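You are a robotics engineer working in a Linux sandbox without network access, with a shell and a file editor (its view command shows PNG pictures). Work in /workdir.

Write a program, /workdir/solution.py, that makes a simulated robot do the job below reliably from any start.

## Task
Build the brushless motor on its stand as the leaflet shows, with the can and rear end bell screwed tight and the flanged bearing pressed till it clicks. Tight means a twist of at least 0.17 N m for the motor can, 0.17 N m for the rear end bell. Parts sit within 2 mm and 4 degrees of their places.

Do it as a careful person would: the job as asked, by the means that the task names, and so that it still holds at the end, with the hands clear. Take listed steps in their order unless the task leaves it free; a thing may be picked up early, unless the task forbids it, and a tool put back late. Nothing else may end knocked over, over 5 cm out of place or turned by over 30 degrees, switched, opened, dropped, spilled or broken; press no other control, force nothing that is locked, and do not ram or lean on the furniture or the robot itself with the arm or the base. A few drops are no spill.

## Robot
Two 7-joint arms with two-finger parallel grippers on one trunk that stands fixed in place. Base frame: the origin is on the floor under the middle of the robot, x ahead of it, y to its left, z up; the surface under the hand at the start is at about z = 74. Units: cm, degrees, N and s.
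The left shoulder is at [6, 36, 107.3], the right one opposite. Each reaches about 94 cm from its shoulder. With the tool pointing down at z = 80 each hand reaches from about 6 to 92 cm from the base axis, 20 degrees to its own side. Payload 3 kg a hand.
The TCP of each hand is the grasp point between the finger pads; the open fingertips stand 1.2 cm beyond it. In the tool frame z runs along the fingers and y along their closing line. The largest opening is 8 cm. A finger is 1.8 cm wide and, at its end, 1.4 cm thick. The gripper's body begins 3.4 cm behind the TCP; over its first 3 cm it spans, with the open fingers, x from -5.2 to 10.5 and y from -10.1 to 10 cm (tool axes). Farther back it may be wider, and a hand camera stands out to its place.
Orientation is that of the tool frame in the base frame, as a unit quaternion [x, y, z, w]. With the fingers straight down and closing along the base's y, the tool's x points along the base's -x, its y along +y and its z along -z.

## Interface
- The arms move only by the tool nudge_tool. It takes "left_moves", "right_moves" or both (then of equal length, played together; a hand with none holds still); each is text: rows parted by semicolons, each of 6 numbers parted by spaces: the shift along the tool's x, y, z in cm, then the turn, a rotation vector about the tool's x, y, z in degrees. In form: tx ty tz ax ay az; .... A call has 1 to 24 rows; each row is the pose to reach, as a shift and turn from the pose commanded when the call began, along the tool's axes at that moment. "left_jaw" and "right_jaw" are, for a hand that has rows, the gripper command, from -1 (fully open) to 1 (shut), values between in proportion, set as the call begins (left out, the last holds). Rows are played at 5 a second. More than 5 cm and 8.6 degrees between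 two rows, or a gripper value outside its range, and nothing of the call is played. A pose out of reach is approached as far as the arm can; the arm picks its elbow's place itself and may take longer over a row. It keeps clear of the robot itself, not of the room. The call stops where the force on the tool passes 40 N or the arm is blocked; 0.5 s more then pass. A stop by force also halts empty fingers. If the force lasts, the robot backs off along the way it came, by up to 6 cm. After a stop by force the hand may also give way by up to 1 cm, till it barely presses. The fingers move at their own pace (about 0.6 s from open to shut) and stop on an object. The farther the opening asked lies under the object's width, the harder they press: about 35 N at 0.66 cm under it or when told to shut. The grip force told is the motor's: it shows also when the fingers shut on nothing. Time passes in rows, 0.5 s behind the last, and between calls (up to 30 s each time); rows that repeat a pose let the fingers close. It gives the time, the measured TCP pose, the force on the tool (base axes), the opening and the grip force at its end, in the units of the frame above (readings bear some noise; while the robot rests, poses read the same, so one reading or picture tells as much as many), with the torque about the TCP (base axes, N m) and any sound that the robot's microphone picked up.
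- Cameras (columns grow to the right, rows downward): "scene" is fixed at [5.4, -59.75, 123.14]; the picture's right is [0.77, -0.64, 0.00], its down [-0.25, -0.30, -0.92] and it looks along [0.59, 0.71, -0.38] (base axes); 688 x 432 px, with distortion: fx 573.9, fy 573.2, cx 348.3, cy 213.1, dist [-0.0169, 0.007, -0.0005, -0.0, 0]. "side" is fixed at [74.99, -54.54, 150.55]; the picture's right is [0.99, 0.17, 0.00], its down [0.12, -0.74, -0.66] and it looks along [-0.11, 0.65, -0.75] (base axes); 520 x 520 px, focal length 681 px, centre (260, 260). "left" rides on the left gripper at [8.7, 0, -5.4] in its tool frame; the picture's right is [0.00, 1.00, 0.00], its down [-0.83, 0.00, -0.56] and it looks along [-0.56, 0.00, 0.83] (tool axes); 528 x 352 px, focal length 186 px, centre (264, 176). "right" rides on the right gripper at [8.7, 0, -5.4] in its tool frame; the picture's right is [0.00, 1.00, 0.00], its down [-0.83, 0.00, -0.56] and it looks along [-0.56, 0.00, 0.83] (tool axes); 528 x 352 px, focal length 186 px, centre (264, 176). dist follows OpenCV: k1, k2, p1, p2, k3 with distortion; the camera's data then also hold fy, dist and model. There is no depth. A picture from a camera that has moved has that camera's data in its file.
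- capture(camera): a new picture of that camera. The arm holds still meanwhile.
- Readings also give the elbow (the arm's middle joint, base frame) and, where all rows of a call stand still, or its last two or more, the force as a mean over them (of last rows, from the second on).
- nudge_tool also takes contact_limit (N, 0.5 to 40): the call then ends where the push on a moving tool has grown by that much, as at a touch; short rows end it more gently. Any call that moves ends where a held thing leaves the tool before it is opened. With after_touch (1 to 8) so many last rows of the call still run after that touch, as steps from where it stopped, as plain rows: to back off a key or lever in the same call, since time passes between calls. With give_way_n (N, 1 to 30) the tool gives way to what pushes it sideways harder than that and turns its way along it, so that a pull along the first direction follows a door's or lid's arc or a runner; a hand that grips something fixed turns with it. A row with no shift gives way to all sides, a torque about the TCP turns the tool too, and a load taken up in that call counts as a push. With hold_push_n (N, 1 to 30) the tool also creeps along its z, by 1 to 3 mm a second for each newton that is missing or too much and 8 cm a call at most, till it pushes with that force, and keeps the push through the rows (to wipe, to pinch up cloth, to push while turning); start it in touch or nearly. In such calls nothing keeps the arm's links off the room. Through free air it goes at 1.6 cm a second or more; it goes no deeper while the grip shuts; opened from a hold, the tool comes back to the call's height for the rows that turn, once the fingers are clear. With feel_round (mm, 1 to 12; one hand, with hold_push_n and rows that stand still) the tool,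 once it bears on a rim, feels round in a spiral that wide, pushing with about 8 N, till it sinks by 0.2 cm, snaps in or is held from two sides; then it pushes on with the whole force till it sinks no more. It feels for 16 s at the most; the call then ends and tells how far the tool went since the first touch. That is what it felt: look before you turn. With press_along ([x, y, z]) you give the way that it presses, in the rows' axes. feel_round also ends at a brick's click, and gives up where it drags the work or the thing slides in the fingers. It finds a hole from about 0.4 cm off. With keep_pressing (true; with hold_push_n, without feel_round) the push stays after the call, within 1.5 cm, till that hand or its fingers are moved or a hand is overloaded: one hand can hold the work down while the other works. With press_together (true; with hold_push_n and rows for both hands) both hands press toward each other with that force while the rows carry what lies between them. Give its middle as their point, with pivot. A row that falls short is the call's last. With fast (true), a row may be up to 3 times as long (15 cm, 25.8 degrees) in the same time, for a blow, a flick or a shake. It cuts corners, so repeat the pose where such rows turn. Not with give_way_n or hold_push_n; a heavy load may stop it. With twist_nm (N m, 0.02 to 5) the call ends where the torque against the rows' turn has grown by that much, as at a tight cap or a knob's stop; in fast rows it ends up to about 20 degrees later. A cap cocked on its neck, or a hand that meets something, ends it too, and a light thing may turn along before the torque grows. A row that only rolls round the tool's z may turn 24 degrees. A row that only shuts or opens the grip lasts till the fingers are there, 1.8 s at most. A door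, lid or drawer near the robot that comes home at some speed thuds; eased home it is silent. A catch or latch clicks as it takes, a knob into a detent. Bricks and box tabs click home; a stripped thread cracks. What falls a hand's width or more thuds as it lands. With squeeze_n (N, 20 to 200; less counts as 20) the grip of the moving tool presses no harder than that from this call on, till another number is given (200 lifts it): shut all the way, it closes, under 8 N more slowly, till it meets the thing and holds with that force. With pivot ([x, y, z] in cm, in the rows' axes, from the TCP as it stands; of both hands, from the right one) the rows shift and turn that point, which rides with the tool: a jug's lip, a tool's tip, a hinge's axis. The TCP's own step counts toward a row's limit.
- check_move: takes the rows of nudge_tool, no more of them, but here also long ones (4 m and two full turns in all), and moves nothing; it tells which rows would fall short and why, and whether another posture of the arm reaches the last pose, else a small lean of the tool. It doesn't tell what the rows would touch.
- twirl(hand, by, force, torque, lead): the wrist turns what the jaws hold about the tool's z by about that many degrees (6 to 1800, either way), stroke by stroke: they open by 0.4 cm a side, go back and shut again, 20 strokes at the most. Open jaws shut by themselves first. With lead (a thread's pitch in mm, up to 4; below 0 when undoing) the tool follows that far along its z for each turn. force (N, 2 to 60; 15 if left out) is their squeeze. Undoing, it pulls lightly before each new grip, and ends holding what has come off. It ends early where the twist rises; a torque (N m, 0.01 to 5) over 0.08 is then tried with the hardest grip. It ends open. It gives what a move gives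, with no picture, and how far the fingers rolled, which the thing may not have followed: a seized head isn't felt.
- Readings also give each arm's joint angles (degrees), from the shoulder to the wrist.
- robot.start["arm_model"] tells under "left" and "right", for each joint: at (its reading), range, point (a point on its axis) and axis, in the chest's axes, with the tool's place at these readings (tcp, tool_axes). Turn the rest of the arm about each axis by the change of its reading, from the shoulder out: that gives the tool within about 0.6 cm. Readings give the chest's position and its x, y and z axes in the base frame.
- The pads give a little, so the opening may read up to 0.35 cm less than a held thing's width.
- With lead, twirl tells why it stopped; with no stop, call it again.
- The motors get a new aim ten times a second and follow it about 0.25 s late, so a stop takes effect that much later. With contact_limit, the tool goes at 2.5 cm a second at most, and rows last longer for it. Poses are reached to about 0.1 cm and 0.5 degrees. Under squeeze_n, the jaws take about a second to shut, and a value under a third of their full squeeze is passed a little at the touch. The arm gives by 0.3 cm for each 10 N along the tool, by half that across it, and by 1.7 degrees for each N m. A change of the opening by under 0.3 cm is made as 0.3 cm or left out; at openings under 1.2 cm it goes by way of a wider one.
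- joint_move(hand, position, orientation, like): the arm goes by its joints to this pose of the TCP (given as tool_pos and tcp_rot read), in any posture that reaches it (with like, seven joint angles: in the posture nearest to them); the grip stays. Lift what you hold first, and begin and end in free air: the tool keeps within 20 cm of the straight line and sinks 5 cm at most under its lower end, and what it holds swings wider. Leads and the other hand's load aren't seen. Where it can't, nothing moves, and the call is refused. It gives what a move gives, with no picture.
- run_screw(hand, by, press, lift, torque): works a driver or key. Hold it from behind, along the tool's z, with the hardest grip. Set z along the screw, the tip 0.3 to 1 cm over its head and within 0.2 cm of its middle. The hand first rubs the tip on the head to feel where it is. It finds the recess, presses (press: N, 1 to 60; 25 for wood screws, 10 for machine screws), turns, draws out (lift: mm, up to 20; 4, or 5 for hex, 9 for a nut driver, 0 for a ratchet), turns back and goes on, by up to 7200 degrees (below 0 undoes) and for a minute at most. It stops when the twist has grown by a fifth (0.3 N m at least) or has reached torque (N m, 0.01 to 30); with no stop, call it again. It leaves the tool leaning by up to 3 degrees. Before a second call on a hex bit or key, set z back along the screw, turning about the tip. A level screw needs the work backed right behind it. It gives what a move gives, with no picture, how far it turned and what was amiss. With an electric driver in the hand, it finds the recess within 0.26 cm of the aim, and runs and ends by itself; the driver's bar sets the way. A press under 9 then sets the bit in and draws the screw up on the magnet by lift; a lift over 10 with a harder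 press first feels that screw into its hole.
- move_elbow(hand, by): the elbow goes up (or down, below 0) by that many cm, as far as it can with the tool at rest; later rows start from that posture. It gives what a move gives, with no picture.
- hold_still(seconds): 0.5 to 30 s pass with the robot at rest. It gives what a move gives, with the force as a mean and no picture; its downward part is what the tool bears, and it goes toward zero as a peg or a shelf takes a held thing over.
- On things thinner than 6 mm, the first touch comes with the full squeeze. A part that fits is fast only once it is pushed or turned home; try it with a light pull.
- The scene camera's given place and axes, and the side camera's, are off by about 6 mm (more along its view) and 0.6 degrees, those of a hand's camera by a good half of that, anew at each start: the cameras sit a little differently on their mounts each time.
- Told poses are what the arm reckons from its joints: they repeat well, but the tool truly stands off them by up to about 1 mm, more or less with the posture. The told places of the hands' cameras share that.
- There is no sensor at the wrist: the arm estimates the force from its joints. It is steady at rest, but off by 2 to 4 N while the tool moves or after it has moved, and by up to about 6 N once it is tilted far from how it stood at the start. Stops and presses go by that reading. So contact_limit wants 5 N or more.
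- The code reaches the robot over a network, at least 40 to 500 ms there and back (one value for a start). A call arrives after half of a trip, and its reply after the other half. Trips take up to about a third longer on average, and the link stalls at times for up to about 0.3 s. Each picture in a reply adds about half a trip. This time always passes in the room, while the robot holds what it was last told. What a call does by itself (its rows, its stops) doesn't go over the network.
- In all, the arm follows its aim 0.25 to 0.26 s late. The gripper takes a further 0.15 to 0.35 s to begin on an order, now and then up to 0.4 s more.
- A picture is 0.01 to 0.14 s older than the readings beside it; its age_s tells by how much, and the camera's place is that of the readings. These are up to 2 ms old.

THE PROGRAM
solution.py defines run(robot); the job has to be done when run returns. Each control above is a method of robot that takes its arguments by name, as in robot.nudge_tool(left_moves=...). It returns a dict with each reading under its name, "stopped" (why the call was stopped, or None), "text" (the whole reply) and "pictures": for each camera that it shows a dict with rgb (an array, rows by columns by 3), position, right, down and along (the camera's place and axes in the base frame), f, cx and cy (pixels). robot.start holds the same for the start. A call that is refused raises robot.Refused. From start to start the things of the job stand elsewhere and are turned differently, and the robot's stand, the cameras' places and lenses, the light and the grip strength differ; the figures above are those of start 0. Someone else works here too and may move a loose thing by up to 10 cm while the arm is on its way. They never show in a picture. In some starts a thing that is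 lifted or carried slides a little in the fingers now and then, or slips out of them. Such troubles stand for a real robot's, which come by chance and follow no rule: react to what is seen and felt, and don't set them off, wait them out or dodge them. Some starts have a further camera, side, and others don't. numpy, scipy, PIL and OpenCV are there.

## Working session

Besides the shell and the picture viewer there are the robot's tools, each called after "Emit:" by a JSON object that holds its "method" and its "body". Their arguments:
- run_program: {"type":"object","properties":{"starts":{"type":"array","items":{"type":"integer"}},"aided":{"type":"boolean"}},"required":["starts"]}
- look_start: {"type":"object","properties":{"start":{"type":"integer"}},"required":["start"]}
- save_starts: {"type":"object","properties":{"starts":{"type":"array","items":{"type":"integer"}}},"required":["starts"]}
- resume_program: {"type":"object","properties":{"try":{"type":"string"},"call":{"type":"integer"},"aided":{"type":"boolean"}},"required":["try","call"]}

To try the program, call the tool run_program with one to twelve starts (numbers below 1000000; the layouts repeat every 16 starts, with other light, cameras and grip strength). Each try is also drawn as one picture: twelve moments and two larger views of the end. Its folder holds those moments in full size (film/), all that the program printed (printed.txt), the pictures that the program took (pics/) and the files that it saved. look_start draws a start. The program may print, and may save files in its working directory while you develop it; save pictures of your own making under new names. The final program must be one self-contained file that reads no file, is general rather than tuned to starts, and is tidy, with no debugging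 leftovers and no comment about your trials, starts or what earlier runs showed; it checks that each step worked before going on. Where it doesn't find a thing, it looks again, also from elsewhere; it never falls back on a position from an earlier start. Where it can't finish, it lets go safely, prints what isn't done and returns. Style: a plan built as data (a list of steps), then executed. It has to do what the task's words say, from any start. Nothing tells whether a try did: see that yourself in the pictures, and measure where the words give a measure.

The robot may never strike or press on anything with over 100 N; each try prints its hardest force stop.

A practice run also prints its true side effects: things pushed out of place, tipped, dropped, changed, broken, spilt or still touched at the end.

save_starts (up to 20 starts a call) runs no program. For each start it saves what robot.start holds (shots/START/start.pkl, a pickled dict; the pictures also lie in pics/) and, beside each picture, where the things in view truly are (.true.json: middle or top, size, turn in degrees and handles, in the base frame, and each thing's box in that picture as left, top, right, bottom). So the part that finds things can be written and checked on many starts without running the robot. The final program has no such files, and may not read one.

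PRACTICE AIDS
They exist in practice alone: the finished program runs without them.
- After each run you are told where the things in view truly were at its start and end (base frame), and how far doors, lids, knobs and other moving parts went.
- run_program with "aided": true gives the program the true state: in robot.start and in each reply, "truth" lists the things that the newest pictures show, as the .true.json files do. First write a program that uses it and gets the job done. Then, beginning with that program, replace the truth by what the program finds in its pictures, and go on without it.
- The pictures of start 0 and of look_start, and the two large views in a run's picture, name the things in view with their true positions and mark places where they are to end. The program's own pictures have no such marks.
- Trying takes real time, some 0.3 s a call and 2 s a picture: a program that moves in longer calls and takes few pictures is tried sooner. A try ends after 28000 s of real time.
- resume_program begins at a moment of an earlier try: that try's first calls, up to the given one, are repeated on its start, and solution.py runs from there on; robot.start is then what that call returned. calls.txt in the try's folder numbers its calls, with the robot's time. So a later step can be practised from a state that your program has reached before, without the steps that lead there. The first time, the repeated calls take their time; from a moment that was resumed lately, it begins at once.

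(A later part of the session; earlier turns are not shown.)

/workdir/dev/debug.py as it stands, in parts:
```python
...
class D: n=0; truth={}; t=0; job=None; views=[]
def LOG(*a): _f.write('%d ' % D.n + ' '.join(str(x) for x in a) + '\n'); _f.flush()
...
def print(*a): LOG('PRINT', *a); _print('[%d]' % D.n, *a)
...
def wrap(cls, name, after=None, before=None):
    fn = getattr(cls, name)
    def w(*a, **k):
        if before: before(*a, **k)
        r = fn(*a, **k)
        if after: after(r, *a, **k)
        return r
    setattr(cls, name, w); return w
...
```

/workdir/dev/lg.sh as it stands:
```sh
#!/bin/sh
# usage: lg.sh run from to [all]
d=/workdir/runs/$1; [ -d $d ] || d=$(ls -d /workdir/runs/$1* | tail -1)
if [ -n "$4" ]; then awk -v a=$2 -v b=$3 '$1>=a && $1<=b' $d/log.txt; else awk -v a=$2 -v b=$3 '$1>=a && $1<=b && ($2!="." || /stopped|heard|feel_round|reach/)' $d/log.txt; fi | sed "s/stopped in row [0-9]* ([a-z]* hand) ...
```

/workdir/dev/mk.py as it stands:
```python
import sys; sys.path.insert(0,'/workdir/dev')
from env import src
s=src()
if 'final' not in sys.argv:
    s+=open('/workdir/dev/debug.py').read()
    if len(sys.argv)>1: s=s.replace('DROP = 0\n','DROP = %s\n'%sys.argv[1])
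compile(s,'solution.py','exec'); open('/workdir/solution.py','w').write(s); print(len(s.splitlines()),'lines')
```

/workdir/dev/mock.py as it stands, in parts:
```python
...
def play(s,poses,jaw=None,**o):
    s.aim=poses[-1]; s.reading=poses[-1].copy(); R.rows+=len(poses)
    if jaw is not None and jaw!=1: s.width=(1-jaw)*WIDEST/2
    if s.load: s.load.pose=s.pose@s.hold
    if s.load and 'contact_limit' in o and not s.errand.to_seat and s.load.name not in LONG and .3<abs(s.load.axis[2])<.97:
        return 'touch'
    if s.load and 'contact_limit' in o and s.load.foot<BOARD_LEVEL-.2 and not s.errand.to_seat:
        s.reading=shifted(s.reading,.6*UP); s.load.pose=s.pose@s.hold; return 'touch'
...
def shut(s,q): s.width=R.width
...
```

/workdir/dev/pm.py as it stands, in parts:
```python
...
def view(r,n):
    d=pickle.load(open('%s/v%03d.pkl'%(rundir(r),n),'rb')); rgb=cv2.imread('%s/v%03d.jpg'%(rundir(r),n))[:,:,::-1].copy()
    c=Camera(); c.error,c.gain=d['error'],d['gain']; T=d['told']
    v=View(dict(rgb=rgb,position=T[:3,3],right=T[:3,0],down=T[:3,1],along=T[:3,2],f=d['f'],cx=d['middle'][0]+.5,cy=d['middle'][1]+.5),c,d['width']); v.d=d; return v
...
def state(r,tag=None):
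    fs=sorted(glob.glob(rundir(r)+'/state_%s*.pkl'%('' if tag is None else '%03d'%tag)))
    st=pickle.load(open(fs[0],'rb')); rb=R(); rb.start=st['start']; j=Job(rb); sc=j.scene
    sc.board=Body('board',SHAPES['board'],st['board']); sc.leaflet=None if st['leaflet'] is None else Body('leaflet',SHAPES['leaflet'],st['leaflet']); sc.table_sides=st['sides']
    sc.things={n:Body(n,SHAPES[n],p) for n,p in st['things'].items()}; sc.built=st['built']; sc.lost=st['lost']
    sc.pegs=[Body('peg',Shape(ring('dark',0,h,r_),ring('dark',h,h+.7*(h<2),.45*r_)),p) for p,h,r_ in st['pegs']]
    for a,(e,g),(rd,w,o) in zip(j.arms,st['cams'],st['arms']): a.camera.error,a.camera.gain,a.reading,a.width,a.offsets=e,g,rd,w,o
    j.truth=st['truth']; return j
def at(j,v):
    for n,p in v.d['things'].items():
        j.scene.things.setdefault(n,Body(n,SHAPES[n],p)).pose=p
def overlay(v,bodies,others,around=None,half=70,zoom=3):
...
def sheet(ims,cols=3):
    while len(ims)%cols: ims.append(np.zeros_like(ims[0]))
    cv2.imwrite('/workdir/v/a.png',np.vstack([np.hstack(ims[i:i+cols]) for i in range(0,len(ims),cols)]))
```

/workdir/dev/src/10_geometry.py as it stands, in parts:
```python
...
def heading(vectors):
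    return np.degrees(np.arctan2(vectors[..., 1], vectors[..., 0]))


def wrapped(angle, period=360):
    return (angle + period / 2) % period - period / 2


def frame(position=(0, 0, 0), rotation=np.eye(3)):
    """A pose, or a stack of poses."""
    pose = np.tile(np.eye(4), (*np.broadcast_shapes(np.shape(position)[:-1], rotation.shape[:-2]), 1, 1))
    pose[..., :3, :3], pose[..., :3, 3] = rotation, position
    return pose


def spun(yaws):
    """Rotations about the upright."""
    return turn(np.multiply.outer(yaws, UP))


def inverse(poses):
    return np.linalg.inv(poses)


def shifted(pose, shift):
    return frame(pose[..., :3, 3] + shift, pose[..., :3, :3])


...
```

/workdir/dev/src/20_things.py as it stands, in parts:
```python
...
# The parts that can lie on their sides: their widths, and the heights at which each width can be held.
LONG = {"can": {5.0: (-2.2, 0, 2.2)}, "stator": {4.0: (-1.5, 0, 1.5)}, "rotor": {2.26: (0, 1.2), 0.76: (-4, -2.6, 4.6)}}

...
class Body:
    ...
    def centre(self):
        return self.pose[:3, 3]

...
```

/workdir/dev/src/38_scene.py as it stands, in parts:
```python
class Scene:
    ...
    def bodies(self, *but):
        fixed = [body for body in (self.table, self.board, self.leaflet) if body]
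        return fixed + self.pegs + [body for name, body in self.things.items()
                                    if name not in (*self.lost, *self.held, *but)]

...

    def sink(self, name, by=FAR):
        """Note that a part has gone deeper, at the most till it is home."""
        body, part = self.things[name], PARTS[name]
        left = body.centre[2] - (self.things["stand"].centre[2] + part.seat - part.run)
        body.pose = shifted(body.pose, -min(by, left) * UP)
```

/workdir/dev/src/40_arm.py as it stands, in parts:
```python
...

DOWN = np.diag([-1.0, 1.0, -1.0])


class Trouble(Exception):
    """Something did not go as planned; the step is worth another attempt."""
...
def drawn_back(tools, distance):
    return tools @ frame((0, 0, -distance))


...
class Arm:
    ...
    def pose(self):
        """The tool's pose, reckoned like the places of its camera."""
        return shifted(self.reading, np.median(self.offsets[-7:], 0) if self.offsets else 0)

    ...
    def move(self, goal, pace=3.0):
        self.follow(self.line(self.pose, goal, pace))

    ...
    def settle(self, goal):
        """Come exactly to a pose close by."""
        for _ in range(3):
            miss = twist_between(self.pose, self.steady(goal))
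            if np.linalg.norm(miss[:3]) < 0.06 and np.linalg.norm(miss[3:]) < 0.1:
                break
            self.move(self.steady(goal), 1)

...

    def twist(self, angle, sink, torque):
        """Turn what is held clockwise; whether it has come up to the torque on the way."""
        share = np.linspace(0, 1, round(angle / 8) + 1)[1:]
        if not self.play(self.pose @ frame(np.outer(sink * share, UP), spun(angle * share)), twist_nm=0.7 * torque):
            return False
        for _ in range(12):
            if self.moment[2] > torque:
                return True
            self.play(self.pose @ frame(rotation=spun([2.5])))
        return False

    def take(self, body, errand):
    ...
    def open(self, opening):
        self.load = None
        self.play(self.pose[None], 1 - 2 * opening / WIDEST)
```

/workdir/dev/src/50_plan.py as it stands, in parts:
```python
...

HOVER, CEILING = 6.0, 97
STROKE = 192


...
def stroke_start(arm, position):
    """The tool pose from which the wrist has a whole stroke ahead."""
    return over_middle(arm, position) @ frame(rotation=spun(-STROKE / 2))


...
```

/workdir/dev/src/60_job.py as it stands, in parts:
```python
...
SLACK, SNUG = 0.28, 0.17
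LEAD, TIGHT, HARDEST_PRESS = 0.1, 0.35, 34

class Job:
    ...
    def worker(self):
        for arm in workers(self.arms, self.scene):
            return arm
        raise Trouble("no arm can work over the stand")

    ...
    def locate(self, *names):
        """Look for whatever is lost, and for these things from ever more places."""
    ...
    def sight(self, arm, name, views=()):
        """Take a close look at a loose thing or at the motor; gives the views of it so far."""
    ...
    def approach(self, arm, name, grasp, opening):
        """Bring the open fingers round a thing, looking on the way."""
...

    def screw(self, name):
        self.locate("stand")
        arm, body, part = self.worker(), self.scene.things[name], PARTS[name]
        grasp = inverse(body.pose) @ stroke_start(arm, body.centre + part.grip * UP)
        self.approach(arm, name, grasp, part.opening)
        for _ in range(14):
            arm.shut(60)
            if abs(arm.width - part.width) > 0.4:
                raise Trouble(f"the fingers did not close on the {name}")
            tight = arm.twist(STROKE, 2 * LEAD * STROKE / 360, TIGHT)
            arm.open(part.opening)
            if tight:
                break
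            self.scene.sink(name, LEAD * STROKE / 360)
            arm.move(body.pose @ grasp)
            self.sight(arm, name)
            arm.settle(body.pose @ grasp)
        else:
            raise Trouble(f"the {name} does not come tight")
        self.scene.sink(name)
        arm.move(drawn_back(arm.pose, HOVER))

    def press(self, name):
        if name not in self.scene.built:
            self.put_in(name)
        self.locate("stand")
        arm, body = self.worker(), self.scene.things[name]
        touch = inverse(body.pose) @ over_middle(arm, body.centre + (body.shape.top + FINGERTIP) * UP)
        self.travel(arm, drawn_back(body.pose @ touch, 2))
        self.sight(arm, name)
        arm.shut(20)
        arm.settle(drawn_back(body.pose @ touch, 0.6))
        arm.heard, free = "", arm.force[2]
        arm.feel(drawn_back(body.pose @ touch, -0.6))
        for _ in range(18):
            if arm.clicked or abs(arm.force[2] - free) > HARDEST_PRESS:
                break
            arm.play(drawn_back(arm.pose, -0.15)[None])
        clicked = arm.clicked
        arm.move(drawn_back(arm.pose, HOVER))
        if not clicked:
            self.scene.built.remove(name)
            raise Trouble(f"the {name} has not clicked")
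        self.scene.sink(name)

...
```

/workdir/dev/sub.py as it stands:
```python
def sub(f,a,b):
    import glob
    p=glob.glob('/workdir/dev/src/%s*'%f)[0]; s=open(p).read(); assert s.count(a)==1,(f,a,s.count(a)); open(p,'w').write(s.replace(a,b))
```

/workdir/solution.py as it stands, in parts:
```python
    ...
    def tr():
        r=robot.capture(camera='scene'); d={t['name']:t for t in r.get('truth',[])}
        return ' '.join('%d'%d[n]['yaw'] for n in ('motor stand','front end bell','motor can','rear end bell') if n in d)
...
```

```bash
cd /workdir/dev; cp -r src /tmp/src_039; cat > p.py <<'E'
from sub import sub
sub('20','0.76: (-4, -2.6, 4.6)','0.76: (-4, -3, 4.9)')
sub('40','''    def twist(self, angle, sink, torque):
        """Turn what is held clockwise; whether it has come up to the torque on the way."""
        share = np.linspace(0, 1, round(angle / 8) + 1)[1:]
        if not self.play(self.pose @ frame(np.outer(sink * share, UP), spun(angle * share)), twist_nm=0.7 * torque):
            return False
        for _ in range(12):
            if self.moment[2] > torque:
                return True
            self.play(self.pose @ frame(rotation=spun([2.5])))
        return False
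''','''    def twist(self):
        """Turn clockwise by a stroke, bearing down along the thread; whether it got stiff on the way."""
        angles = np.linspace(0, STROKE, 25)[1:]
        return bool(self.play(self.pose @ frame(np.outer(2 * LEAD * angles / 360, UP), spun(angles)), twist_nm=STIFF))

    def wring(self):
        """Turn clockwise in short steps, farther than a thread takes to come tight; the mean torque toward the end."""
        torques = []
        for _ in range(12):
            self.play(self.pose @ frame(rotation=spun([4])))
            torques.append(self.moment[2])
        return np.mean(torques[4:])
''')
sub('40','''DOWN = np.diag([-1.0, 1.0, -1.0])
''','''DOWN = np.diag([-1.0, 1.0, -1.0])
STROKE, LEAD, STIFF = 192, 0.1, 0.25
''')
sub('50','''HOVER, CEILING = 6.0, 97
STROKE = 192
''','''HOVER, CEILING = 6.0, 97
''')
sub('60','LEAD, TIGHT, HARDEST_PRESS = 0.1, 0.35, 34','TIGHT, HARDEST_PRESS = 0.18, 34')
s=open('src/60_job.py').read()
a=s.index('    def screw(self, name):'); b=s.index('    def press(self, name):')
s=s[:a]+'''    def screw(self, name):
        """Screw a part down stroke by stroke and, once it gets stiff, wring it till the fingers slip.
        The torque reading is rough, so it is compared with that of the same turn with open fingers."""
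        self.locate("stand")
        arm, body, part = self.worker(), self.scene.things[name], PARTS[name]
        grasp = inverse(body.pose) @ stroke_start(arm, body.centre + part.grip * UP)

        def stroke(turning, gripping=True):
            if gripping:
                arm.shut(60)
                if abs(arm.width - part.width) > 0.4:
                    raise Trouble(f"the fingers did not close on the {name}")
            start, felt = arm.joints.yaw(arm.pose), turning()
            if gripping:
                self.scene.sink(name, LEAD * (start - arm.joints.yaw(arm.pose)) / 360)
                arm.open(part.opening)
            arm.move(body.pose @ grasp)
            self.sight(arm, name)
            arm.settle(body.pose @ grasp)
            return felt

        self.approach(arm, name, grasp, part.opening)
        if not any(stroke(arm.twist) and stroke(arm.wring) - stroke(arm.wring, False) > TIGHT for _ in range(12)):
            raise Trouble(f"the {name} does not come tight")
        if self.scene.short_of_home(name) > 0.5 * part.run:
            raise Trouble(f"the {name} jams before it is home")
        self.scene.sink(name)
        arm.move(drawn_back(arm.pose, HOVER))

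'''+s[b:]
open('src/60_job.py','w').write(s)
sub('38','''    def sink(self, name, by=FAR):
        """Note that a part has gone deeper, at the most till it is home."""
        body, part = self.things[name], PARTS[name]
        left = body.centre[2] - (self.things["stand"].centre[2] + part.seat - part.run)
        body.pose = shifted(body.pose, -min(by, left) * UP)
''','''    def short_of_home(self, name):
        return self.things[name].centre[2] - (self.things["stand"].centre[2] + PARTS[name].seat - PARTS[name].run)

    def sink(self, name, by=FAR):
        """Note that a part has gone deeper, at the most till it is home."""
        self.things[name].pose = shifted(self.things[name].pose, -min(by, self.short_of_home(name)) * UP)
''')
E
python p.py
cat >> debug.py <<'E'

def _yaws(robot):
    if 'truth' not in robot.start: return ''
    D.n += 1; d = {t['name']: t for t in robot.r.capture(camera='scene').get('truth', [])}
    y = [d[n]['yaw'] if n in d else np.nan for n in ('motor stand', 'front end bell', 'motor can', 'rear end bell')]
    return 'stand %.0f can-fb %.0f rb-can %.0f' % (y[0], wrapped(y[2] - y[1]), wrapped(y[3] - y[2]))
wrap(Arm, 'wring', lambda r, a: LOG('WRING %.2f' % r, 'w', a.width, 'left %.2f' % D.job.scene.short_of_home(D.job.scene.built[-1]), _yaws(a.robot)))
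wrap(Arm, 'twist', lambda r, a: r and LOG('STIFF', _yaws(a.robot)))
E
python mk.py; cat env.py mock.sh; sh mock.sh 0 2 2>&1 | tail
```

```text
2118 lines
import glob,pickle
def src(upto=99):
    return ''.join(open(f).read() for f in sorted(glob.glob('/workdir/dev/src/*.py')) if int(f.split('/')[-1][:2])<=upto)
def build(upto=99):
    open('/tmp/sol_%d.py'%upto,'w').write(src(upto))
    import importlib.util,sys
    spec=importlib.util.spec_from_file_location('sol','/tmp/sol_%d.py'%upto); m=importlib.util.module_from_spec(spec); sys.modules['sol']=m; spec.loader.exec_module(m); return m
NAMES={'motor stand':'stand','front end bell':'front bell','large bearing':'large bearing','rotor':'rotor','stator':'stator','motor can':'can','sensor board':'sensor board','rear end bell':'rear bell','flanged bearing':'flanged bearing','blue parts board':'board'}
def load(s):
    return pickle.load(open(glob.glob('/workdir/runs/01[56]_start%d/data.pkl'%s)[0],'rb'))
export OMP_NUM_THREADS=1 OPENBLAS_NUM_THREADS=1; (python mock.py $1 $2 $3 > /tmp/o1 2>&1 & sleep 1; python mock.py $(($1+1)) $2 $3 > /tmp/o2 2>&1; wait); sort -n /tmp/o1 /tmp/o2
0 can r p90 6>0 | can l p60 30>60 | !the can does not come tight | FAIL ['can'] [48.2 -5.7 82.1] | !the rear bell does not come tight | FAIL ['rear bell'] [48.2 -5.7 85.5] rows 10141 t 24
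1 can r p60 29>60 | !the can does not come tight | FAIL ['can'] [58.   0.6 82.1] | !the rear bell does not come tight | FAIL ['rear bell'] [58.   0.6 85.5] rows 9990 t 23
```

```bash
cd /workdir/dev; grep -n "twist\|moment" mock.py
```

```text
19:Arm.twist=lambda s,*a:True
```

```bash
cd /workdir/dev; sed -i '19s/.*/def _tw(s):\n    s.pose_before=s.pose; return True\nArm.twist=_tw; Arm.wring=lambda s: 0.5*(s.width<6); Scene.short_of_home=lambda s,n: 0.0/' mock.py; sed -n 1,40p mock.py | cut -c1-220; sh mock.sh 0 2 | tail -3
```

```text
"""kinematic dry run of the whole plan: python mock.py first last [mode]"""
from env import *
S=build(89); globals().update({k:v for k,v in vars(S).items() if k[:2]!="__"})
import sys,time
np.set_printoptions(precision=1,suppress=True,linewidth=200)
class R:
    class Refused(Exception): pass
out=[]
def play(s,poses,jaw=None,**o):
    s.aim=poses[-1]; s.reading=poses[-1].copy(); R.rows+=len(poses)
    if jaw is not None and jaw!=1: s.width=(1-jaw)*WIDEST/2
    if s.load: s.load.pose=s.pose@s.hold
    if s.load and 'contact_limit' in o and not s.errand.to_seat and s.load.name not in LONG and .3<abs(s.load.axis[2])<.97:
        return 'touch'
    if s.load and 'contact_limit' in o and s.load.foot<BOARD_LEVEL-.2 and not s.errand.to_seat:
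        s.reading=shifted(s.reading,.6*UP); s.load.pose=s.pose@s.hold; return 'touch'
Arm.play=play; Arm.look=lambda s:None; Arm.unwind=lambda s:None
Arm.holding=property(lambda s:True); Arm.clicked=True
def _tw(s):
    s.pose_before=s.pose; return True
Arm.twist=_tw; Arm.wring=lambda s: 0.5*(s.width<6); Scene.short_of_home=lambda s,n: 0.0
def shut(s,q): s.width=R.width
Arm.shut=shut
def sight(s,a,n,v=()):
    b=s.scene.things[n]
    if n not in LONG and n not in s.scene.held and .3<abs(b.axis[2])<.97:
        b.pose=frame(b.centre,turn(swing(b.axis,UP*np.sign(b.axis[2])))@b.pose[:3,:3]); b.pose=shifted(b.pose,(BOARD_LEVEL-b.foot)*UP); out.append('toppled')
    return [None]
Job.sight=sight; Job.sight_load=lambda s,a,v:True; Job.survey=lambda s:None
def seated(sc,v,n): sc.things[n].pose=sc.seat(n,sc.things[n].pose); sc.built.append(n); return True
Scene.sight_seated=seated
_pick=Job.pick
def pick(s,n,m):
    R.width=m.width; a=s.scene.things[n].pose@m.symmetry@m.grasp; b=m.goal@m.grasp
    if not m.to_seat or angle_between(b[:3,2],-UP)>16: out.append('%s %s p%.0f %.0f>%.0f%s'%(n,m.arm.name[0],angle_between(m.grasp[:3,2],-UP),angle_between(a[:3,2],-UP),angle_between(b[:3,2],-UP),'S'*m.to_seat))
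    _pick(s,n,m)
Job.pick=pick
_grip=Job.grip
def grip(s,a,n,m): R.width=m.width; _grip(s,a,n,m)
Job.grip=grip
0 can r p90 6>0 | can l p60 30>60 rows 1001 t 22
1 can r p60 29>60 rows 891 t 20
```

Emit:
{"method": "run_program", "body": {"starts": [35,38,37,29], "aided": true}}

```text
start 35: the program ran to its end; ended at 782 s after 471 calls; force stops 0; side effects: none; picture: runs/042_start35/film.png
truly, at the start (base frame, cm): motor stand middle [59.5, -8.0, 76.7], turned 56.0 degrees; front end bell middle [59.0, 2.5, 75.6], turned 9.0 degrees; large bearing middle [77.6, 27.1, 75.7], turned -89.0 degrees; rotor middle [68.2, 19.5, 79.8], turned -89.0 degrees; stator middle [65.8, 30.4, 77.2], turned 140.0 degrees; sensor board middle [78.0, -6.9, 75.9], turned -89.0 degrees; motor can middle [60.8, 13.5, 77.3], turned 135.0 degrees; rear end bell middle [85.2, -9.2, 75.4], turned 0.0 degrees; flanged bearing middle [68.5, -7.0, 75.7], turned -89.0 degrees; blue parts board middle [70.3, 10.0, 75.6], turned -89.0 degrees
truly, at the end (base frame, cm): motor stand middle [59.5, -8.1, 76.7], turned 49.0 degrees; front end bell middle [59.6, -8.0, 78.8], turned 47.0 degrees; large bearing middle [59.6, -8.1, 79.5], turned -98.0 degrees; rotor middle [59.6, -8.1, 81.6], turned -95.0 degrees; stator middle [59.6, -8.1, 82.0], turned 132.0 degrees; sensor board middle [59.6, -8.1, 85.5], turned -91.0 degrees; motor can middle [59.6, -8.0, 82.1], turned -138.0 degrees; rear end bell middle [59.6, -8.0, 85.5], turned -45.0 degrees; flanged bearing middle [59.6, -8.0, 86.5], turned -91.0 degrees
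[471] The motor is built.

start 38: the program ran to its end; ended at 872 s after 482 calls; force stops 0; side effects: none; picture: runs/042_start38/film.png
truly, at the start (base frame, cm): motor stand middle [66.6, -1.3, 76.7], turned 11.0 degrees; front end bell middle [57.0, -7.5, 75.6], turned -176.0 degrees; large bearing middle [74.0, 14.8, 75.7], turned -90.0 degrees; rotor middle [64.4, 7.4, 79.8], turned -90.0 degrees; stator middle [82.7, -7.8, 76.0], turned 89.0 degrees; sensor board middle [73.7, -19.2, 75.9], turned -90.0 degrees; motor can middle [56.8, 4.9, 77.3], turned -83.0 degrees; rear end bell middle [60.7, 15.7, 75.7], turned -35.0 degrees; flanged bearing middle [64.2, -19.1, 75.7], turned -90.0 degrees; blue parts board middle [66.3, -2.1, 75.6], turned -90.0 degrees
truly, at the end (base frame, cm): motor stand middle [66.6, -1.3, 76.7], turned 10.0 degrees; front end bell middle [66.7, -1.3, 78.8], turned -172.0 degrees; large bearing middle [66.7, -1.3, 79.5], turned -96.0 degrees; rotor middle [66.6, -1.3, 81.6], turned -92.0 degrees; stator middle [66.6, -1.3, 82.0], turned 38.0 degrees; sensor board middle [66.7, -1.3, 85.5], turned -103.0 degrees; motor can middle [66.7, -1.3, 82.1], turned 159.0 degrees; rear end bell middle [66.7, -1.3, 85.5], turned -33.0 degrees; flanged bearing middle [66.7, -1.3, 86.5], turned -91.0 degrees
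[482] The motor is built.

start 37: the program ran to its end; ended at 1137 s after 627 calls; force stops 0; side effects: none; picture: runs/042_start37/film.png
truly, at the start (base frame, cm): motor stand middle [75.7, 7.5, 76.7], turned -89.0 degrees; front end bell middle [64.7, 9.5, 75.6], turned 168.0 degrees; large bearing middle [77.8, 24.6, 75.7], turned -89.0 degrees; rotor middle [68.5, 16.8, 79.8], turned -89.0 degrees; stator middle [59.9, 24.1, 77.2], turned 82.0 degrees; sensor board middle [78.6, -9.4, 75.9], turned -89.0 degrees; motor can middle [89.3, 24.3, 76.5], turned 24.0 degrees; rear end bell middle [61.4, -4.1, 75.7], turned 18.0 degrees; flanged bearing middle [69.1, -9.7, 75.7], turned -89.0 degrees; blue parts board middle [70.7, 7.4, 75.6], turned -89.0 degrees
truly, at the end (base frame, cm): motor stand middle [75.8, 7.3, 76.7], turned -90.0 degrees; front end bell middle [75.8, 7.3, 78.8], turned -92.0 degrees; large bearing middle [75.8, 7.3, 79.5], turned -98.0 degrees; rotor middle [75.9, 7.3, 81.6], turned -90.0 degrees; stator middle [75.9, 7.2, 82.0], turned 76.0 degrees; sensor board middle [75.9, 7.3, 85.5], turned -82.0 degrees; motor can middle [75.8, 7.3, 82.1], turned -94.0 degrees; rear end bell middle [75.8, 7.3, 85.5], turned 17.0 degrees; flanged bearing middle [75.8, 7.3, 86.5], turned -85.0 degrees
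[56] Trouble: the front bell does not go in
[78] Trouble: the front bell slipped out of the fingers
[627] The motor is built.

start 29: the program ran to its end; ended at 757 s after 489 calls; force stops 0; side effects: none; picture: runs/042_start29/film.png
truly, at the start (base frame, cm): motor stand middle [58.3, 31.3, 76.7], turned -139.0 degrees; front end bell middle [54.1, 18.0, 75.6], turned -61.0 degrees; large bearing middle [70.0, 32.6, 75.7], turned -80.0 degrees; rotor middle [62.0, 23.6, 79.8], turned -80.0 degrees; stator middle [72.4, 25.0, 77.2], turned -11.0 degrees; sensor board middle [76.1, -0.8, 75.9], turned -80.0 degrees; motor can middle [80.6, 10.1, 77.3], turned 60.0 degrees; rear end bell middle [58.3, 1.9, 75.7], turned 97.0 degrees; flanged bearing middle [66.7, -2.5, 75.7], turned -80.0 degrees; blue parts board middle [65.7, 14.6, 75.6], turned -80.0 degrees
truly, at the end (base frame, cm): motor stand middle [58.3, 31.1, 76.7], turned -142.0 degrees; front end bell middle [58.3, 31.1, 78.8], turned -145.0 degrees; large bearing middle [58.3, 31.0, 79.5], turned -87.0 degrees; rotor middle [58.3, 31.0, 81.6], turned -85.0 degrees; stator middle [58.3, 31.0, 82.0], turned -16.0 degrees; sensor board middle [58.3, 31.0, 85.5], turned -95.0 degrees; motor can middle [58.3, 31.1, 82.1], turned -132.0 degrees; rear end bell middle [58.3, 31.1, 85.5], turned 99.0 degrees; flanged bearing middle [58.3, 31.1, 86.5], turned -80.0 degrees
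[489] The motor is built.
```

```bash
cd /workdir/runs; for d in 042*; do echo $d; grep "WRING\|STIFF\|== screw" $d/log.txt; done
```

```text
042_start29
132 ===== screw can cpu 63
151 STIFF stand -139 can-fb 175 rb-can 64
168 WRING -0.05 w 4.98 left 0.24 stand -139 can-fb 128 rb-can 111
185 WRING -0.07 w 6.76 left 0.23 stand -139 can-fb 127 rb-can 112
193 STIFF stand -139 can-fb 61 rb-can 177
210 WRING -0.05 w 4.94 left 0.21 stand -139 can-fb 14 rb-can -135
226 WRING -0.04 w 6.84 left 0.20 stand -139 can-fb 14 rb-can -135
253 STIFF stand -139 can-fb 106 rb-can 133
270 WRING -0.06 w 4.94 left 0.03 stand -139 can-fb 58 rb-can -179
286 WRING -0.06 w 6.84 left 0.01 stand -139 can-fb 58 rb-can -179
291 STIFF stand -140 can-fb 13 rb-can -135
308 WRING 0.38 w 4.98 left 0.00 stand -141 can-fb 12 rb-can -131
327 WRING -0.06 w 6.76 left 0.00 stand -141 can-fb 13 rb-can -132
371 ===== screw rear bell cpu 83
418 STIFF stand -142 can-fb 13 rb-can -122
435 WRING 0.29 w 4.9 left 0.00 stand -142 can-fb 13 rb-can -129
451 WRING -0.06 w 6.8 left 0.00 stand -142 can-fb 12 rb-can -128
042_start35
141 ===== screw can cpu 65
190 STIFF stand 56 can-fb -175 rb-can 119
208 WRING 0.48 w 4.97 left 0.00 stand 51 can-fb 175 rb-can 137
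224 WRING -0.01 w 6.77 left 0.00 stand 51 can-fb 175 rb-can 137
273 ===== screw rear bell cpu 82
298 STIFF stand 51 can-fb 176 rb-can -89
315 WRING 0.11 w 4.9 left 0.15 stand 50 can-fb 175 rb-can -137
334 WRING 0.09 w 6.8 left 0.14 stand 50 can-fb 175 rb-can -137
346 STIFF stand 50 can-fb 175 rb-can -159
366 WRING 0.09 w 4.93 left 0.03 stand 50 can-fb 175 rb-can 154
385 WRING 0.15 w 6.8 left 0.02 stand 50 can-fb 175 rb-can 154
393 STIFF stand 50 can-fb 175 rb-can 105
413 WRING 0.45 w 4.93 left 0.00 stand 49 can-fb 175 rb-can 93
429 WRING 0.08 w 6.84 left 0.00 stand 49 can-fb 175 rb-can 93
042_start37
230 ===== screw can cpu 90
246 STIFF stand -89 can-fb -178 rb-can -74
263 WRING 0.09 w 4.95 left 0.23 stand -89 can-fb 135 rb-can -26
279 WRING 0.04 w 6.83 left 0.22 stand -89 can-fb 135 rb-can -26
300 STIFF stand -89 can-fb 77 rb-can 32
317 WRING 0.12 w 4.97 left 0.11 stand -89 can-fb 29 rb-can 80
333 WRING 0.01 w 6.76 left 0.09 stand -89 can-fb 29 rb-can 80
347 STIFF stand -89 can-fb 9 rb-can 99
366 WRING 0.46 w 4.97 left 0.00 stand -89 can-fb -2 rb-can 112
383 WRING -0.01 w 6.76 left 0.00 stand -89 can-fb -2 rb-can 112
429 ===== screw rear bell cpu 112
456 STIFF stand -89 can-fb -2 rb-can -59
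474 WRING 0.09 w 4.95 left 0.15 stand -90 can-fb -2 rb-can -107
490 WRING 0.01 w 6.83 left 0.14 stand -90 can-fb -2 rb-can -107
497 STIFF stand -90 can-fb -2 rb-can -137
514 WRING 0.09 w 4.92 left 0.13 stand -90 can-fb -2 rb-can 175
530 WRING 0.01 w 6.83 left 0.12 stand -90 can-fb -2 rb-can 175
555 STIFF stand -90 can-fb -2 rb-can 129
572 WRING 0.35 w 4.9 left 0.01 stand -90 can-fb -2 rb-can 112
588 WRING -0.06 w 6.81 left 0.00 stand -90 can-fb -2 rb-can 112
042_start38
192 ===== screw can cpu 86
241 STIFF stand 11 can-fb -26 rb-can 160
258 WRING 0.38 w 4.93 left 0.00 stand 11 can-fb -29 rb-can 166
275 WRING -0.03 w 6.84 left 0.00 stand 11 can-fb -28 rb-can 165
318 ===== screw rear bell cpu 104
362 STIFF stand 11 can-fb -28 rb-can -128
379 WRING 0.03 w 4.96 left 0.02 stand 11 can-fb -29 rb-can -175
395 WRING -0.03 w 6.84 left 0.00 stand 11 can-fb -29 rb-can -175
401 STIFF stand 11 can-fb -28 rb-can 170
421 WRING 0.38 w 4.96 left 0.00 stand 10 can-fb -29 rb-can 168
440 WRING 0.04 w 6.84 left 0.00 stand 10 can-fb -29 rb-can 168
```

```bash
cd /workdir/dev; python - <<'E'
from sub import sub
sub('60','TIGHT, HARDEST_PRESS = 0.18, 34','TIGHT, HARDEST_PRESS = 0.22, 34')
E
W=230 sh lg.sh 042_start37 23 100
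```

```text
23 seek: lost set()
23 can est [89.17 24.56 76.45] tilt 89.8 ERR [-0.13 0.26 -0.05] tt 90
23 front bell est [64.58 9.63 75.58] tilt 0.0 ERR [-0.12 0.13 -0.02] tt 0
23 rear bell est [61.39 -3.97 75.71] tilt 0.0 ERR [-0.01 0.13 0.01] tt 0
23 stator est [59.77 24.24 77.21] tilt 0.0 ERR [-0.13 0.14 0.01] tt 0
23 stand est [75.69 7.67 76.67] tilt 0.0 ERR [-0.01 0.17 -0.03] tt 0
23 rotor est [68.4 16.99 79.77] tilt 0.0 ERR [-0.1 0.19 -0.03] tt 0
23 sensor board est [78.68 -9.29 75.93] tilt 0.0 ERR [0.08 0.11 0.03] tt 0
23 large bearing est [77.67 24.76 75.7 ] tilt 0.0 ERR [-0.13 0.16 -0. ] tt 0
23 flanged bearing est [69.16 -9.55 75.64] tilt 0.0 ERR [ 0.06 0.15 -0.06] tt 0
23 ===== make_room cpu 31
23 ===== put_in front bell cpu 31
23 PICK front bell left pitch 0 lean 0 to [75.69 7.67 79.27] True
25 sight True front bell est [64.58 9.75 75.59] tilt 0.0 ERR [-0.12 0.25 -0.01] tt 0 [0.84/272]
27 sight True front bell est [64.58 9.77 75.58] tilt 0.0 ERR [-0.12 0.27 -0.02] tt 0 [0.88/240]
29 sight True front bell est [64.58 9.77 75.58] tilt 0.0 ERR [-0.12 0.27 -0.02] tt 0 [0.93/234]
33 motor True stand est [75.58 7.8 76.71] tilt 0.0 ERR [-0.12 0.3 0.01] tt 0 [0.71/166]
33 load front bell est [75.69 7.7 83.32] tilt 0.2 ERR [-0.11 0.3 0.02] tt 0 hold [-0.01 0.01 1.48] [0.86/169]
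35 motor True stand est [75.58 7.79 76.7 ] tilt 0.0 ERR [-0.12 0.29 0. ] tt 0 [0.48/87]
35 load front bell est [75.57 7.75 80.36] tilt 0.6 ERR [-0.13 0.25 -0.04] tt 0 hold [-0.02 0. 1.45] [0.92/170]
37 . l rows 6 {cl: 6} [75.72, 7.71, 80.71] f [-0.9, 1.4, -1.1] mz 0.12 w 4.05  TOUCH; 
40 motor True stand est [75.59 7.8 76.7 ] tilt 0.0 ERR [-0.11 0.3 0. ] tt 0 [0.73/168]
40 load front bell est [75.57 7.81 83.37] tilt 0.6 ERR [-0.13 0.21 -0.03] tt 1 hold [-0.05 -0.01 1.46] [0.87/168]
42 motor True stand est [75.6 7.79 76.7 ] tilt 0.0 ERR [-0.1 0.29 0. ] tt 0 [0.53/88]
42 load front bell est [75.51 7.77 80.37] tilt 0.2 ERR [-0.19 0.27 -0.03] tt 1 hold [-0.02 -0.06 1.42] [0.92/170]
44 . l rows 6 {cl: 6} [75.75, 7.8, 80.73] f [-1.0, 0.0, 0.0] mz 0.07 w 4.05  TOUCH; 
45 . l rows 3 {hold_push_n: 7, feel_round: 3} [75.62, 7.77, 80.67] f [-1.3, 0.4, -0.6] mz 0.02 w 4.05  the left tool went since the first touch: [-0.11, -0.02, -0.04] | it sank and bears again, or is held from two sides; the comma
46 . l rows 4 {cl: 6} [75.7, 7.74, 80.55] f [0.0, 0.4, -0.5] mz -0.1 w 4.05  TOUCH; 
49 motor True stand est [75.62 7.79 76.71] tilt 0.0 ERR [-0.08 0.29 0.01] tt 0 [0.79/169]
49 load front bell est [75.63 7.82 83.42] tilt 5.4 ERR [-0.17 0.22 0.02] tt 5 hold [ 0.02 -0.01 1.37] [0.88/173]
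51 motor True stand est [75.62 7.77 76.7 ] tilt 0.0 ERR [-0.08 0.27 0. ] tt 0 [0.67/90]
51 load front bell est [75.62 7.82 80.34] tilt 1.0 ERR [-0.18 0.32 -0.06] tt 1 hold [0.06 0.01 1.46] [0.89/175]
53 . l rows 5 {cl: 6} [75.74, 7.84, 80.67] f [-0.9, 0.1, -1.9] mz -0.03 w 4.0  TOUCH; 
54 . l rows 3 {hold_push_n: 7, feel_round: 5} [75.73, 7.82, 80.56] f [-2.4, 1.1, 0.3] mz -0.06 w 4.0  the left tool went since the first touch: [0.02, 0.03, 0.01] | it sank and bears again, or is held from two sides; the commanded
55 . l rows 3 {cl: 6} [75.73, 7.81, 80.56] f [-1.2, 0.3, -0.6] mz -0.07 w 4.0  TOUCH; 
56 PRINT Trouble: the front bell does not go in
56 ===== recover cpu 40
57 ===== put_in front bell cpu 40
59 load front bell est [64.7 9.79 78.16] tilt 8.8 ERR [-0.1 0.19 -0.04] tt 9 hold [-0.04 -0.02 1.36] [0.88/159]
63 . l rows 7 {cl: 6} [64.67, 9.67, 77.05] f [-0.3, 0.1, -0.6] mz 0.12 w 4.0  TOUCH; 
66 sight True front bell est [64.57 9.76 75.59] tilt 0.0 ERR [-0.13 0.26 -0.01] tt 0 [0.89/268]
66 PICK front bell left pitch 0 lean 0 to [75.62 7.77 79.3 ] True
68 sight True front bell est [64.55 9.82 75.58] tilt 0.0 ERR [-0.15 0.32 -0.02] tt 0 [0.84/284]
70 sight True front bell est [64.57 9.81 75.56] tilt 0.0 ERR [-0.13 0.31 -0.04] tt 0 [0.89/253]
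72 sight True front bell est [64.57 9.81 75.56] tilt 0.0 ERR [-0.13 0.31 -0.04] tt 0 [0.94/241]
78 . l rows 16 {} [66.1, 9.47, 84.81] f [-1.0, 0.2, -0.1] mz 0.14 w 0.0  the held thing left the tool; the commanded pose is now the measured one
78 PRINT Trouble: the front bell slipped out of the fingers
78 ===== recover cpu 48
78 LOST front bell
80 ===== put_in front bell cpu 48
96 seek: lost set()
96 PICK front bell left pitch 0 lean 0 to [75.62 7.77 79.3 ] True
99 sight True front bell est [64.63 9.86 75.58] tilt 0.0 ERR [-0.07 0.26 -0.02] tt 0 [0.84/282]
```

```bash
cd /workdir/dev; W=200 sh lg.sh 042_start37 99 118 all | cut -c1-200 | tail -22; cat > q.py <<'E'
from pm import *
r='042_start37'
ims=[]
for n in (35,42,51):
    v=view(r,n); T=v.d['things']; tr=v.d['truth']
    print(n,'stand yaw %.1f'%heading(T['stand'][:3,0]),tr['stand']['yaw'],'bell %.1f'%heading(T['front bell'][:3,0]),tr['front bell']['yaw'], 'tool', heading(v.tool[:3,0]))
    j=state(r); at(j,v); sc=j.scene
    ims.append(overlay(v,[sc.things['stand'],sc.things['front bell']],[sc.things['stand'],sc.things['front bell']],around=sc.things['front bell'].centre,half=90,zoom=3))
sheet(ims,3)
E
python q.py
```

```text
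103 sight True front bell est [64.65 9.87 75.56] tilt 0.0 ERR [-0.05 0.27 -0.04] tt 0 [0.94/243]
104 . l rows 1 {squeeze_n: 25, left_jaw: 1} [64.72, 9.76, 77.01] f [-0.7, 0.3, -1.0] mz 0.12 w 4.03  
105 . l rows 4 {} [64.72, 9.76, 78.98] f [-1.0, -0.1, -2.7] mz -0.07 w 4.03  
106 . l rows 18 {} [75.76, 7.58, 84.82] f [-1.3, 0.6, -2.2] mz 0.18 w 4.03  
107 motor True stand est [75.65 7.68 76.72] tilt 0.0 ERR [-0.05 0.18 0.02] tt 0 [0.69/165]
107 load front bell est [75.62 7.62 83.39] tilt 0.1 ERR [-0.08 0.22 -0.01] tt 0 hold [ 0.03 -0.05 1.44] [0.99/171]
108 . l rows 7 {cl: 6} [75.81, 7.67, 81.75] f [-0.2, 0.1, -0.8] mz 0.21 w 4.03  
109 motor True stand est [75.65 7.68 76.7 ] tilt 0.0 ERR [-0.05 0.18 0. ] tt 0 [0.44/94]
109 load front bell est [75.63 7.73 80.38] tilt 0.2 ERR [-0.17 0.23 0.08] tt 0 hold [ 0.06 -0.02 1.38] [1.00/169]
110 . l rows 2 {cl: 6} [75.84, 7.65, 81.09] f [-0.8, -0.1, -0.8] mz 0.22 w 4.03  
111 . l rows 6 {cl: 6} [75.83, 7.66, 80.22] f [-1.8, -0.1, 0.4] mz 0.2 w 4.03  TOUCH; 
111 LEFT front bell 0.05
112 . l rows 1 {left_jaw: -0.49} [75.83, 7.66, 80.21] f [-1.6, -0.3, 0.5] mz 0.2 w 6.03  
113 . l rows 6 {} [75.79, 7.61, 86.23] f [-0.7, 0.1, 0.1] mz -0.11 w 6.03  
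114 motor True stand est [75.65 7.68 76.7 ] tilt 0.0 ERR [-0.05 0.18 0. ] tt 0 [0.50/118]
114 SEATED True front bell est [75.65 7.68 78.8 ] tilt 0.0 ERR [-0.15 0.18 0. ] tt 0 [0.67/264] [75.8, 7.5, 78.8]
114 ===== put_in large bearing cpu 63
114 PICK large bearing left pitch 0 lean 0 to [75.65 7.68 80.05] True
115 . l rows 10 {left_jaw: 0.0} [77.78, 24.6, 82.9] f [0.4, -0.2, -0.8] mz 0.13 w 4.03  
116 sight True large bearing est [77.73 24.79 75.74] tilt 0.0 ERR [-0.07 0.29 0.04] tt 0 [0.80/261]
117 . l rows 6 {cl: 8} [77.89, 24.77, 79.96] f [-0.8, 0.6, -1.4] mz -0.01 w 4.03  
118 sight True large bearing est [77.74 24.79 75.74] tilt 0.0 ERR [-0.06 0.29 0.04] tt 0 [0.79/295]
35 stand yaw 91.6 -89.0 bell 91.5 97.0 tool 114.47358043718614
42 stand yaw 91.6 -89.0 bell 91.5 97.0 tool 114.45024520609513
51 stand yaw 91.6 -89.0 bell 91.5 100.0 tool 114.28090349999329
```

View /workdir/v/a.png

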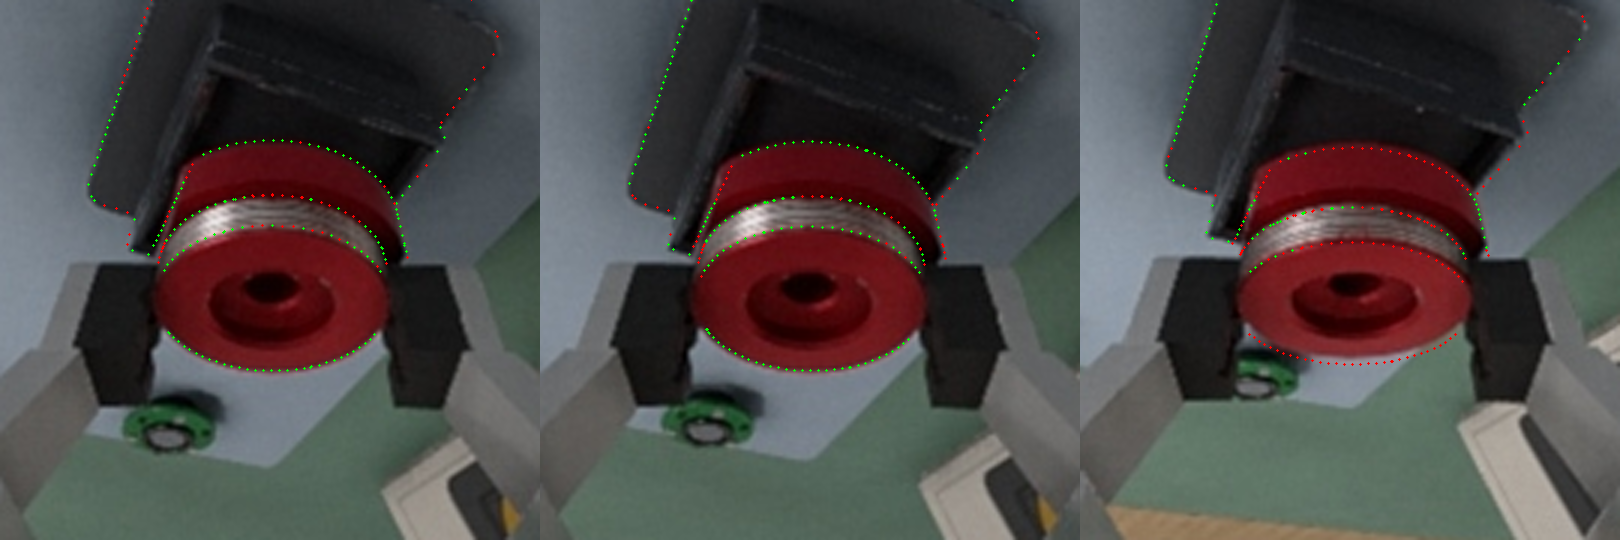

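```bash
cd /workdir/dev; cat > t37.py <<'E'
from pm import *
import re
for d in sorted(glob.glob('/workdir/runs/03[2-8]*')+glob.glob('/workdir/runs/042*')):
    r=d.split('/')[-1]
    try: L=open(d+'/log.txt').read().splitlines()
    except Exception: continue
    out=[]
    for l in L:
        w=l.split()
        if 'INJECTED' in l or 'PICK large' in l: break
        if (' sight True front bell' in l or ' load front bell' in l) and 'ERR' in l:
            n=int(w[0])
            try: v=view(r,n)
            except Exception: continue
            T=v.d['things']; tr=v.d['truth']
            if 'front bell' not in tr: continue
            out.append('%s%+.0f(%+.0f)'%(w[1][0],wrapped(heading(T['front bell'][:3,0])-tr['front bell']['yaw'],180),wrapped(heading(v.tool[:3,0])-tr['front bell']['yaw'],180)))
        if 'feel_round' in l: out.append('FEEL')
    if out: print(r,' '.join(out[:9]),'| stand %+.1f'%wrapped(heading(T['stand'][:3,0])-tr['stand']['yaw'],180))
E
python t37.py
```

```text
032_start0 s+0(-30) s+2(-28) s+2(-28) l+0(+0) l-1(-62) s-1(-62) | stand -0.8
033_start0 s-0(-59) s+1(-58) s+1(-58) l-1(+1) l-1(-32) s+0(-31) s+1(+3) s+1(+3) s+0(+3) | stand -1.0
034_start0 s+1(-24) s+2(-22) s+2(-22) | stand -0.9
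034_start1 s-1(+12) s-1(+12) s-0(+12) | stand +0.9
034_start2 s-1(+7) s-1(+7) s-0(+7) | stand +0.5
034_start3 s+1(+15) s+1(+15) s+0(+15) l-2(+14) l-2(+14) | stand -0.4
034_start4 s+0(+5) s-1(+3) s-2(+3) l-2(+3) l-2(+3) | stand -0.2
034_start5 s+0(+20) s-0(+20) s-2(+18) | stand +0.4
035_start10 s-1(+1) s-1(+1) s-1(+1) | stand -0.3
035_start11 s+1(+2) s+0(+1) s-0(+1) | stand -0.0
035_start6 s+0(-24) s+1(-23) s+1(-23) l-3(-26) l-2(-26) | stand +0.4
035_start7 s+0(-9) s+0(-9) s+0(-9) l+0(-9) l+0(-9) | stand -0.0
035_start8 s+1(-15) s+1(-17) s+1(-17) s+0(+42) s+1(+43) s+1(+43) l-0(-0) l+2(+49) s+2(+49) | stand -0.3
035_start9 s-1(+42) s-3(+40) s-2(+42) | stand -0.6
036_start0 s+1(-27) s+2(-26) s+2(-26) l+1(-26) l+1(-26) l+1(-26) l+1(-26) FEEL | stand -0.9
036_start12 s-0(+20) s-1(+19) s-2(+19) l-1(+19) l-1(+19) | stand -0.7
036_start14 s+0(+2) s-1(+1) s-1(+1) l-0(+1) l-0(+1) l-0(+1) l-0(+1) FEEL | stand -0.1
036_start3 s+1(+17) s-0(+16) s-0(+16) l-1(+16) l-1(+15) | stand -0.4
036_start7 s+0(-10) s+1(-10) s+1(-10) s-0(+31) s-4(+31) s-1(+32) l+5(-30) l+20(-89) s+20(-89) | stand -0.1
036_start9 s-1(+44) s-2(+44) s-1(+44) l-1(+44) l-1(+44) l-0(+45) l-1(+44) FEEL | stand -0.4
037_start1 s-1(+12) s-1(+12) s+0(+12) l-0(+13) l-0(+13) | stand +0.8
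037_start12 s+1(+19) s-1(+18) s-1(+18) l-2(+18) l-2(+18) | stand -0.6
037_start13 s-0(+44) s+0(+44) s-0(+44) l-1(+44) l-0(+44) | stand +0.5
037_start14 s-0(+3) s-0(+3) s-1(+3) l+1(+3) l+1(+3) l+1(+3) l+1(+3) | stand +0.0
037_start15 s-1(+1) s+0(+2) s+0(+2) l+4(+6) l+4(+6) l+4(+6) l+4(+6) FEEL | stand +0.6
037_start9 s-1(+42) s-1(+42) s-1(+42) l-4(+39) l-4(+39) l-4(+38) l-5(+37) FEEL | stand -0.3
038_start12 s-0(+15) s-0(+15) s+0(+15) | stand -0.9
038_start13 s-0(+46) s-1(+46) s-0(+46) l+0(+46) l+0(+46) | stand +0.4
038_start14 s+0(+3) s-0(+3) s-0(+3) l+1(+3) l+1(+3) l+1(+3) l+1(+3) | stand -0.1
038_start15 s-1(-2) s+0(-1) s+1(-1) s+0(-89) s-1(-89) s-0(-89) s-3(+87) s+0(+90) s-0(+90) | stand +0.3
038_start16 s+1(-22) s+1(-22) s+1(-22) | stand -0.4
038_start17 s-1(+12) s-0(+12) s-1(+12) | stand +0.4
038_start18 s-2(+8) s-0(+9) s-1(+9) | stand +0.4
038_start19 s+1(+13) s-0(+12) s+0(+12) l+1(+12) l+1(+12) | stand -0.2
042_start29 s-0(+44) s-0(+44) s-0(+44) l+0(+45) l+0(+45) | stand +0.4
042_start35 s+1(+18) s+1(+18) s-1(+16) l-2(+15) l-2(+15) l-3(+14) l-2(+14) FEEL | stand -0.6
042_start37 s-0(+23) s-2(+21) s-2(+21) l-6(+17) l-6(+17) l-5(+17) l-6(+17) FEEL l-6(+17) | stand +0.6
042_start38 s-0(-27) s+1(-26) s+1(-26) l+1(-26) l+1(-26) l+0(-27) l+0(-27) FEEL | stand +0.3
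```

```bash
cd /workdir/dev; cat > t38.py <<'E'
from pm import *
res=[]
for d in sorted(glob.glob('/workdir/runs/03[2-8]*')+glob.glob('/workdir/runs/042*')):
    r=d.split('/')[-1]
    try: L=open(d+'/log.txt').read().splitlines()
    except Exception: continue
    out=[]
    for l in L:
        w=l.split()
        if 'INJECTED' in l or 'PICK large' in l: break
        if ' load front bell' in l and 'ERR' in l:
            n=int(w[0]); v=view(r,n); T=v.d['things']; tr=v.d['truth']
            j=state(r); at(j,v); b=j.scene.things['front bell']; v.load=b; v.hand=[v.pads,v.fingers,b]
            e=lambda: wrapped(heading(b.pose[:3,0])-tr['front bell']['yaw'],180)
            row=[e()]; p0=b.pose
            for dy in (2,4,8):
                b.pose=p0
                fit([v],[([b],[.15,.03,.15,.5,3,dy])],j.scene.bodies('front bell'),v.tool[:3,:3],(6,4,2,1.5)); row.append(e())
            out.append('/'.join('%+.0f'%x for x in row)); res.append(row)
    if out: print(r,' '.join(out[:5]))
res=np.array(res); res=res[np.abs(res[:,0])<12]; print(np.sqrt((res**2).mean(0)), np.abs(res).max(0))
E
python t38.py
```

```text
032_start0 +0/+0/+0/+0 -1/+0/+1/+1
033_start0 -1/-2/-2/-2 -1/-1/-1/-1 +0/-0/-0/-0 +0/+0/+0/+0 +0/-1/-1/-1
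034_start3 -2/-1/+0/+0 -2/+0/+1/+1
034_start4 -2/-1/+0/+0 -2/-1/-1/-1
035_start6 -3/-1/+0/+1 -2/-1/-0/+0
035_start7 +0/+1/+1/+1 +0/-0/-0/-1
035_start8 -0/-0/-0/-0 +2/+1/-0/-1 -1/-1/-1/-1 -1/-1/-0/-0
036_start0 +1/+0/-0/-0 +1/+1/+1/+1 +1/+2/+2/+2 +1/+1/+1/+1
036_start12 -1/-1/-1/-1 -1/-2/-2/-2
036_start14 -0/-1/-2/-3 -0/-1/-3/-4 -0/-1/-2/-2 -0/-1/-2/-3
036_start3 -1/-0/-0/-0 -1/-1/+1/+1
036_start7 +5/+7/+5/+3 +20/+19/+16/+0 +0/-0/-0/-1 +0/+0/+0/+0 -0/-0/-0/-0
036_start9 -1/+0/+1/+2 -1/-1/-1/-0 -0/+1/+1/+2 -1/+0/+0/+0
037_start1 -0/+0/+0/+0 -0/+1/+2/+2
037_start12 -2/-2/-2/-2 -2/-2/-2/-2
037_start13 -1/+1/+1/+1 -0/+0/+0/+0
037_start14 +1/+0/-1/-3 +1/+0/-2/-3 +1/-0/-1/-2 +1/+0/-3/-4
037_start15 +4/+1/-0/-1 +4/+3/+1/+0 +4/+2/-0/-1 +4/+2/+0/-1
037_start9 -4/-2/+1/+1 -4/-3/-1/-0 -4/-1/+1/+2 -5/-3/-2/-1
038_start13 +0/+1/+2/+3 +0/+1/+1/+1
038_start14 +1/+1/+0/-0 +1/-0/-4/-4 +1/-0/-2/-2 +1/-0/-3/-4
038_start15 -1/-1/-1/-1 -1/-0/-0/-0
038_start19 +1/+1/+1/+1 +1/+1/+1/+2
042_start29 +0/+1/+2/+2 +0/+1/+1/+1
042_start35 -2/-1/-1/-1 -2/-1/-1/-0 -3/-1/-1/-1 -2/-0/+1/+1
042_start37 -6/-5/-3/-2 -6/-5/-3/-2 -5/-4/-2/-2 -6/-5/-2/-1 -6/-4/-2/-1
042_start38 +1/+2/+2/+2 +1/+1/+2/+2 +0/+1/+1/+1 +0/-0/-1/-2
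[2.56 1.96 1.53 1.58] [9.77 7.73 5.12 4.27]
```

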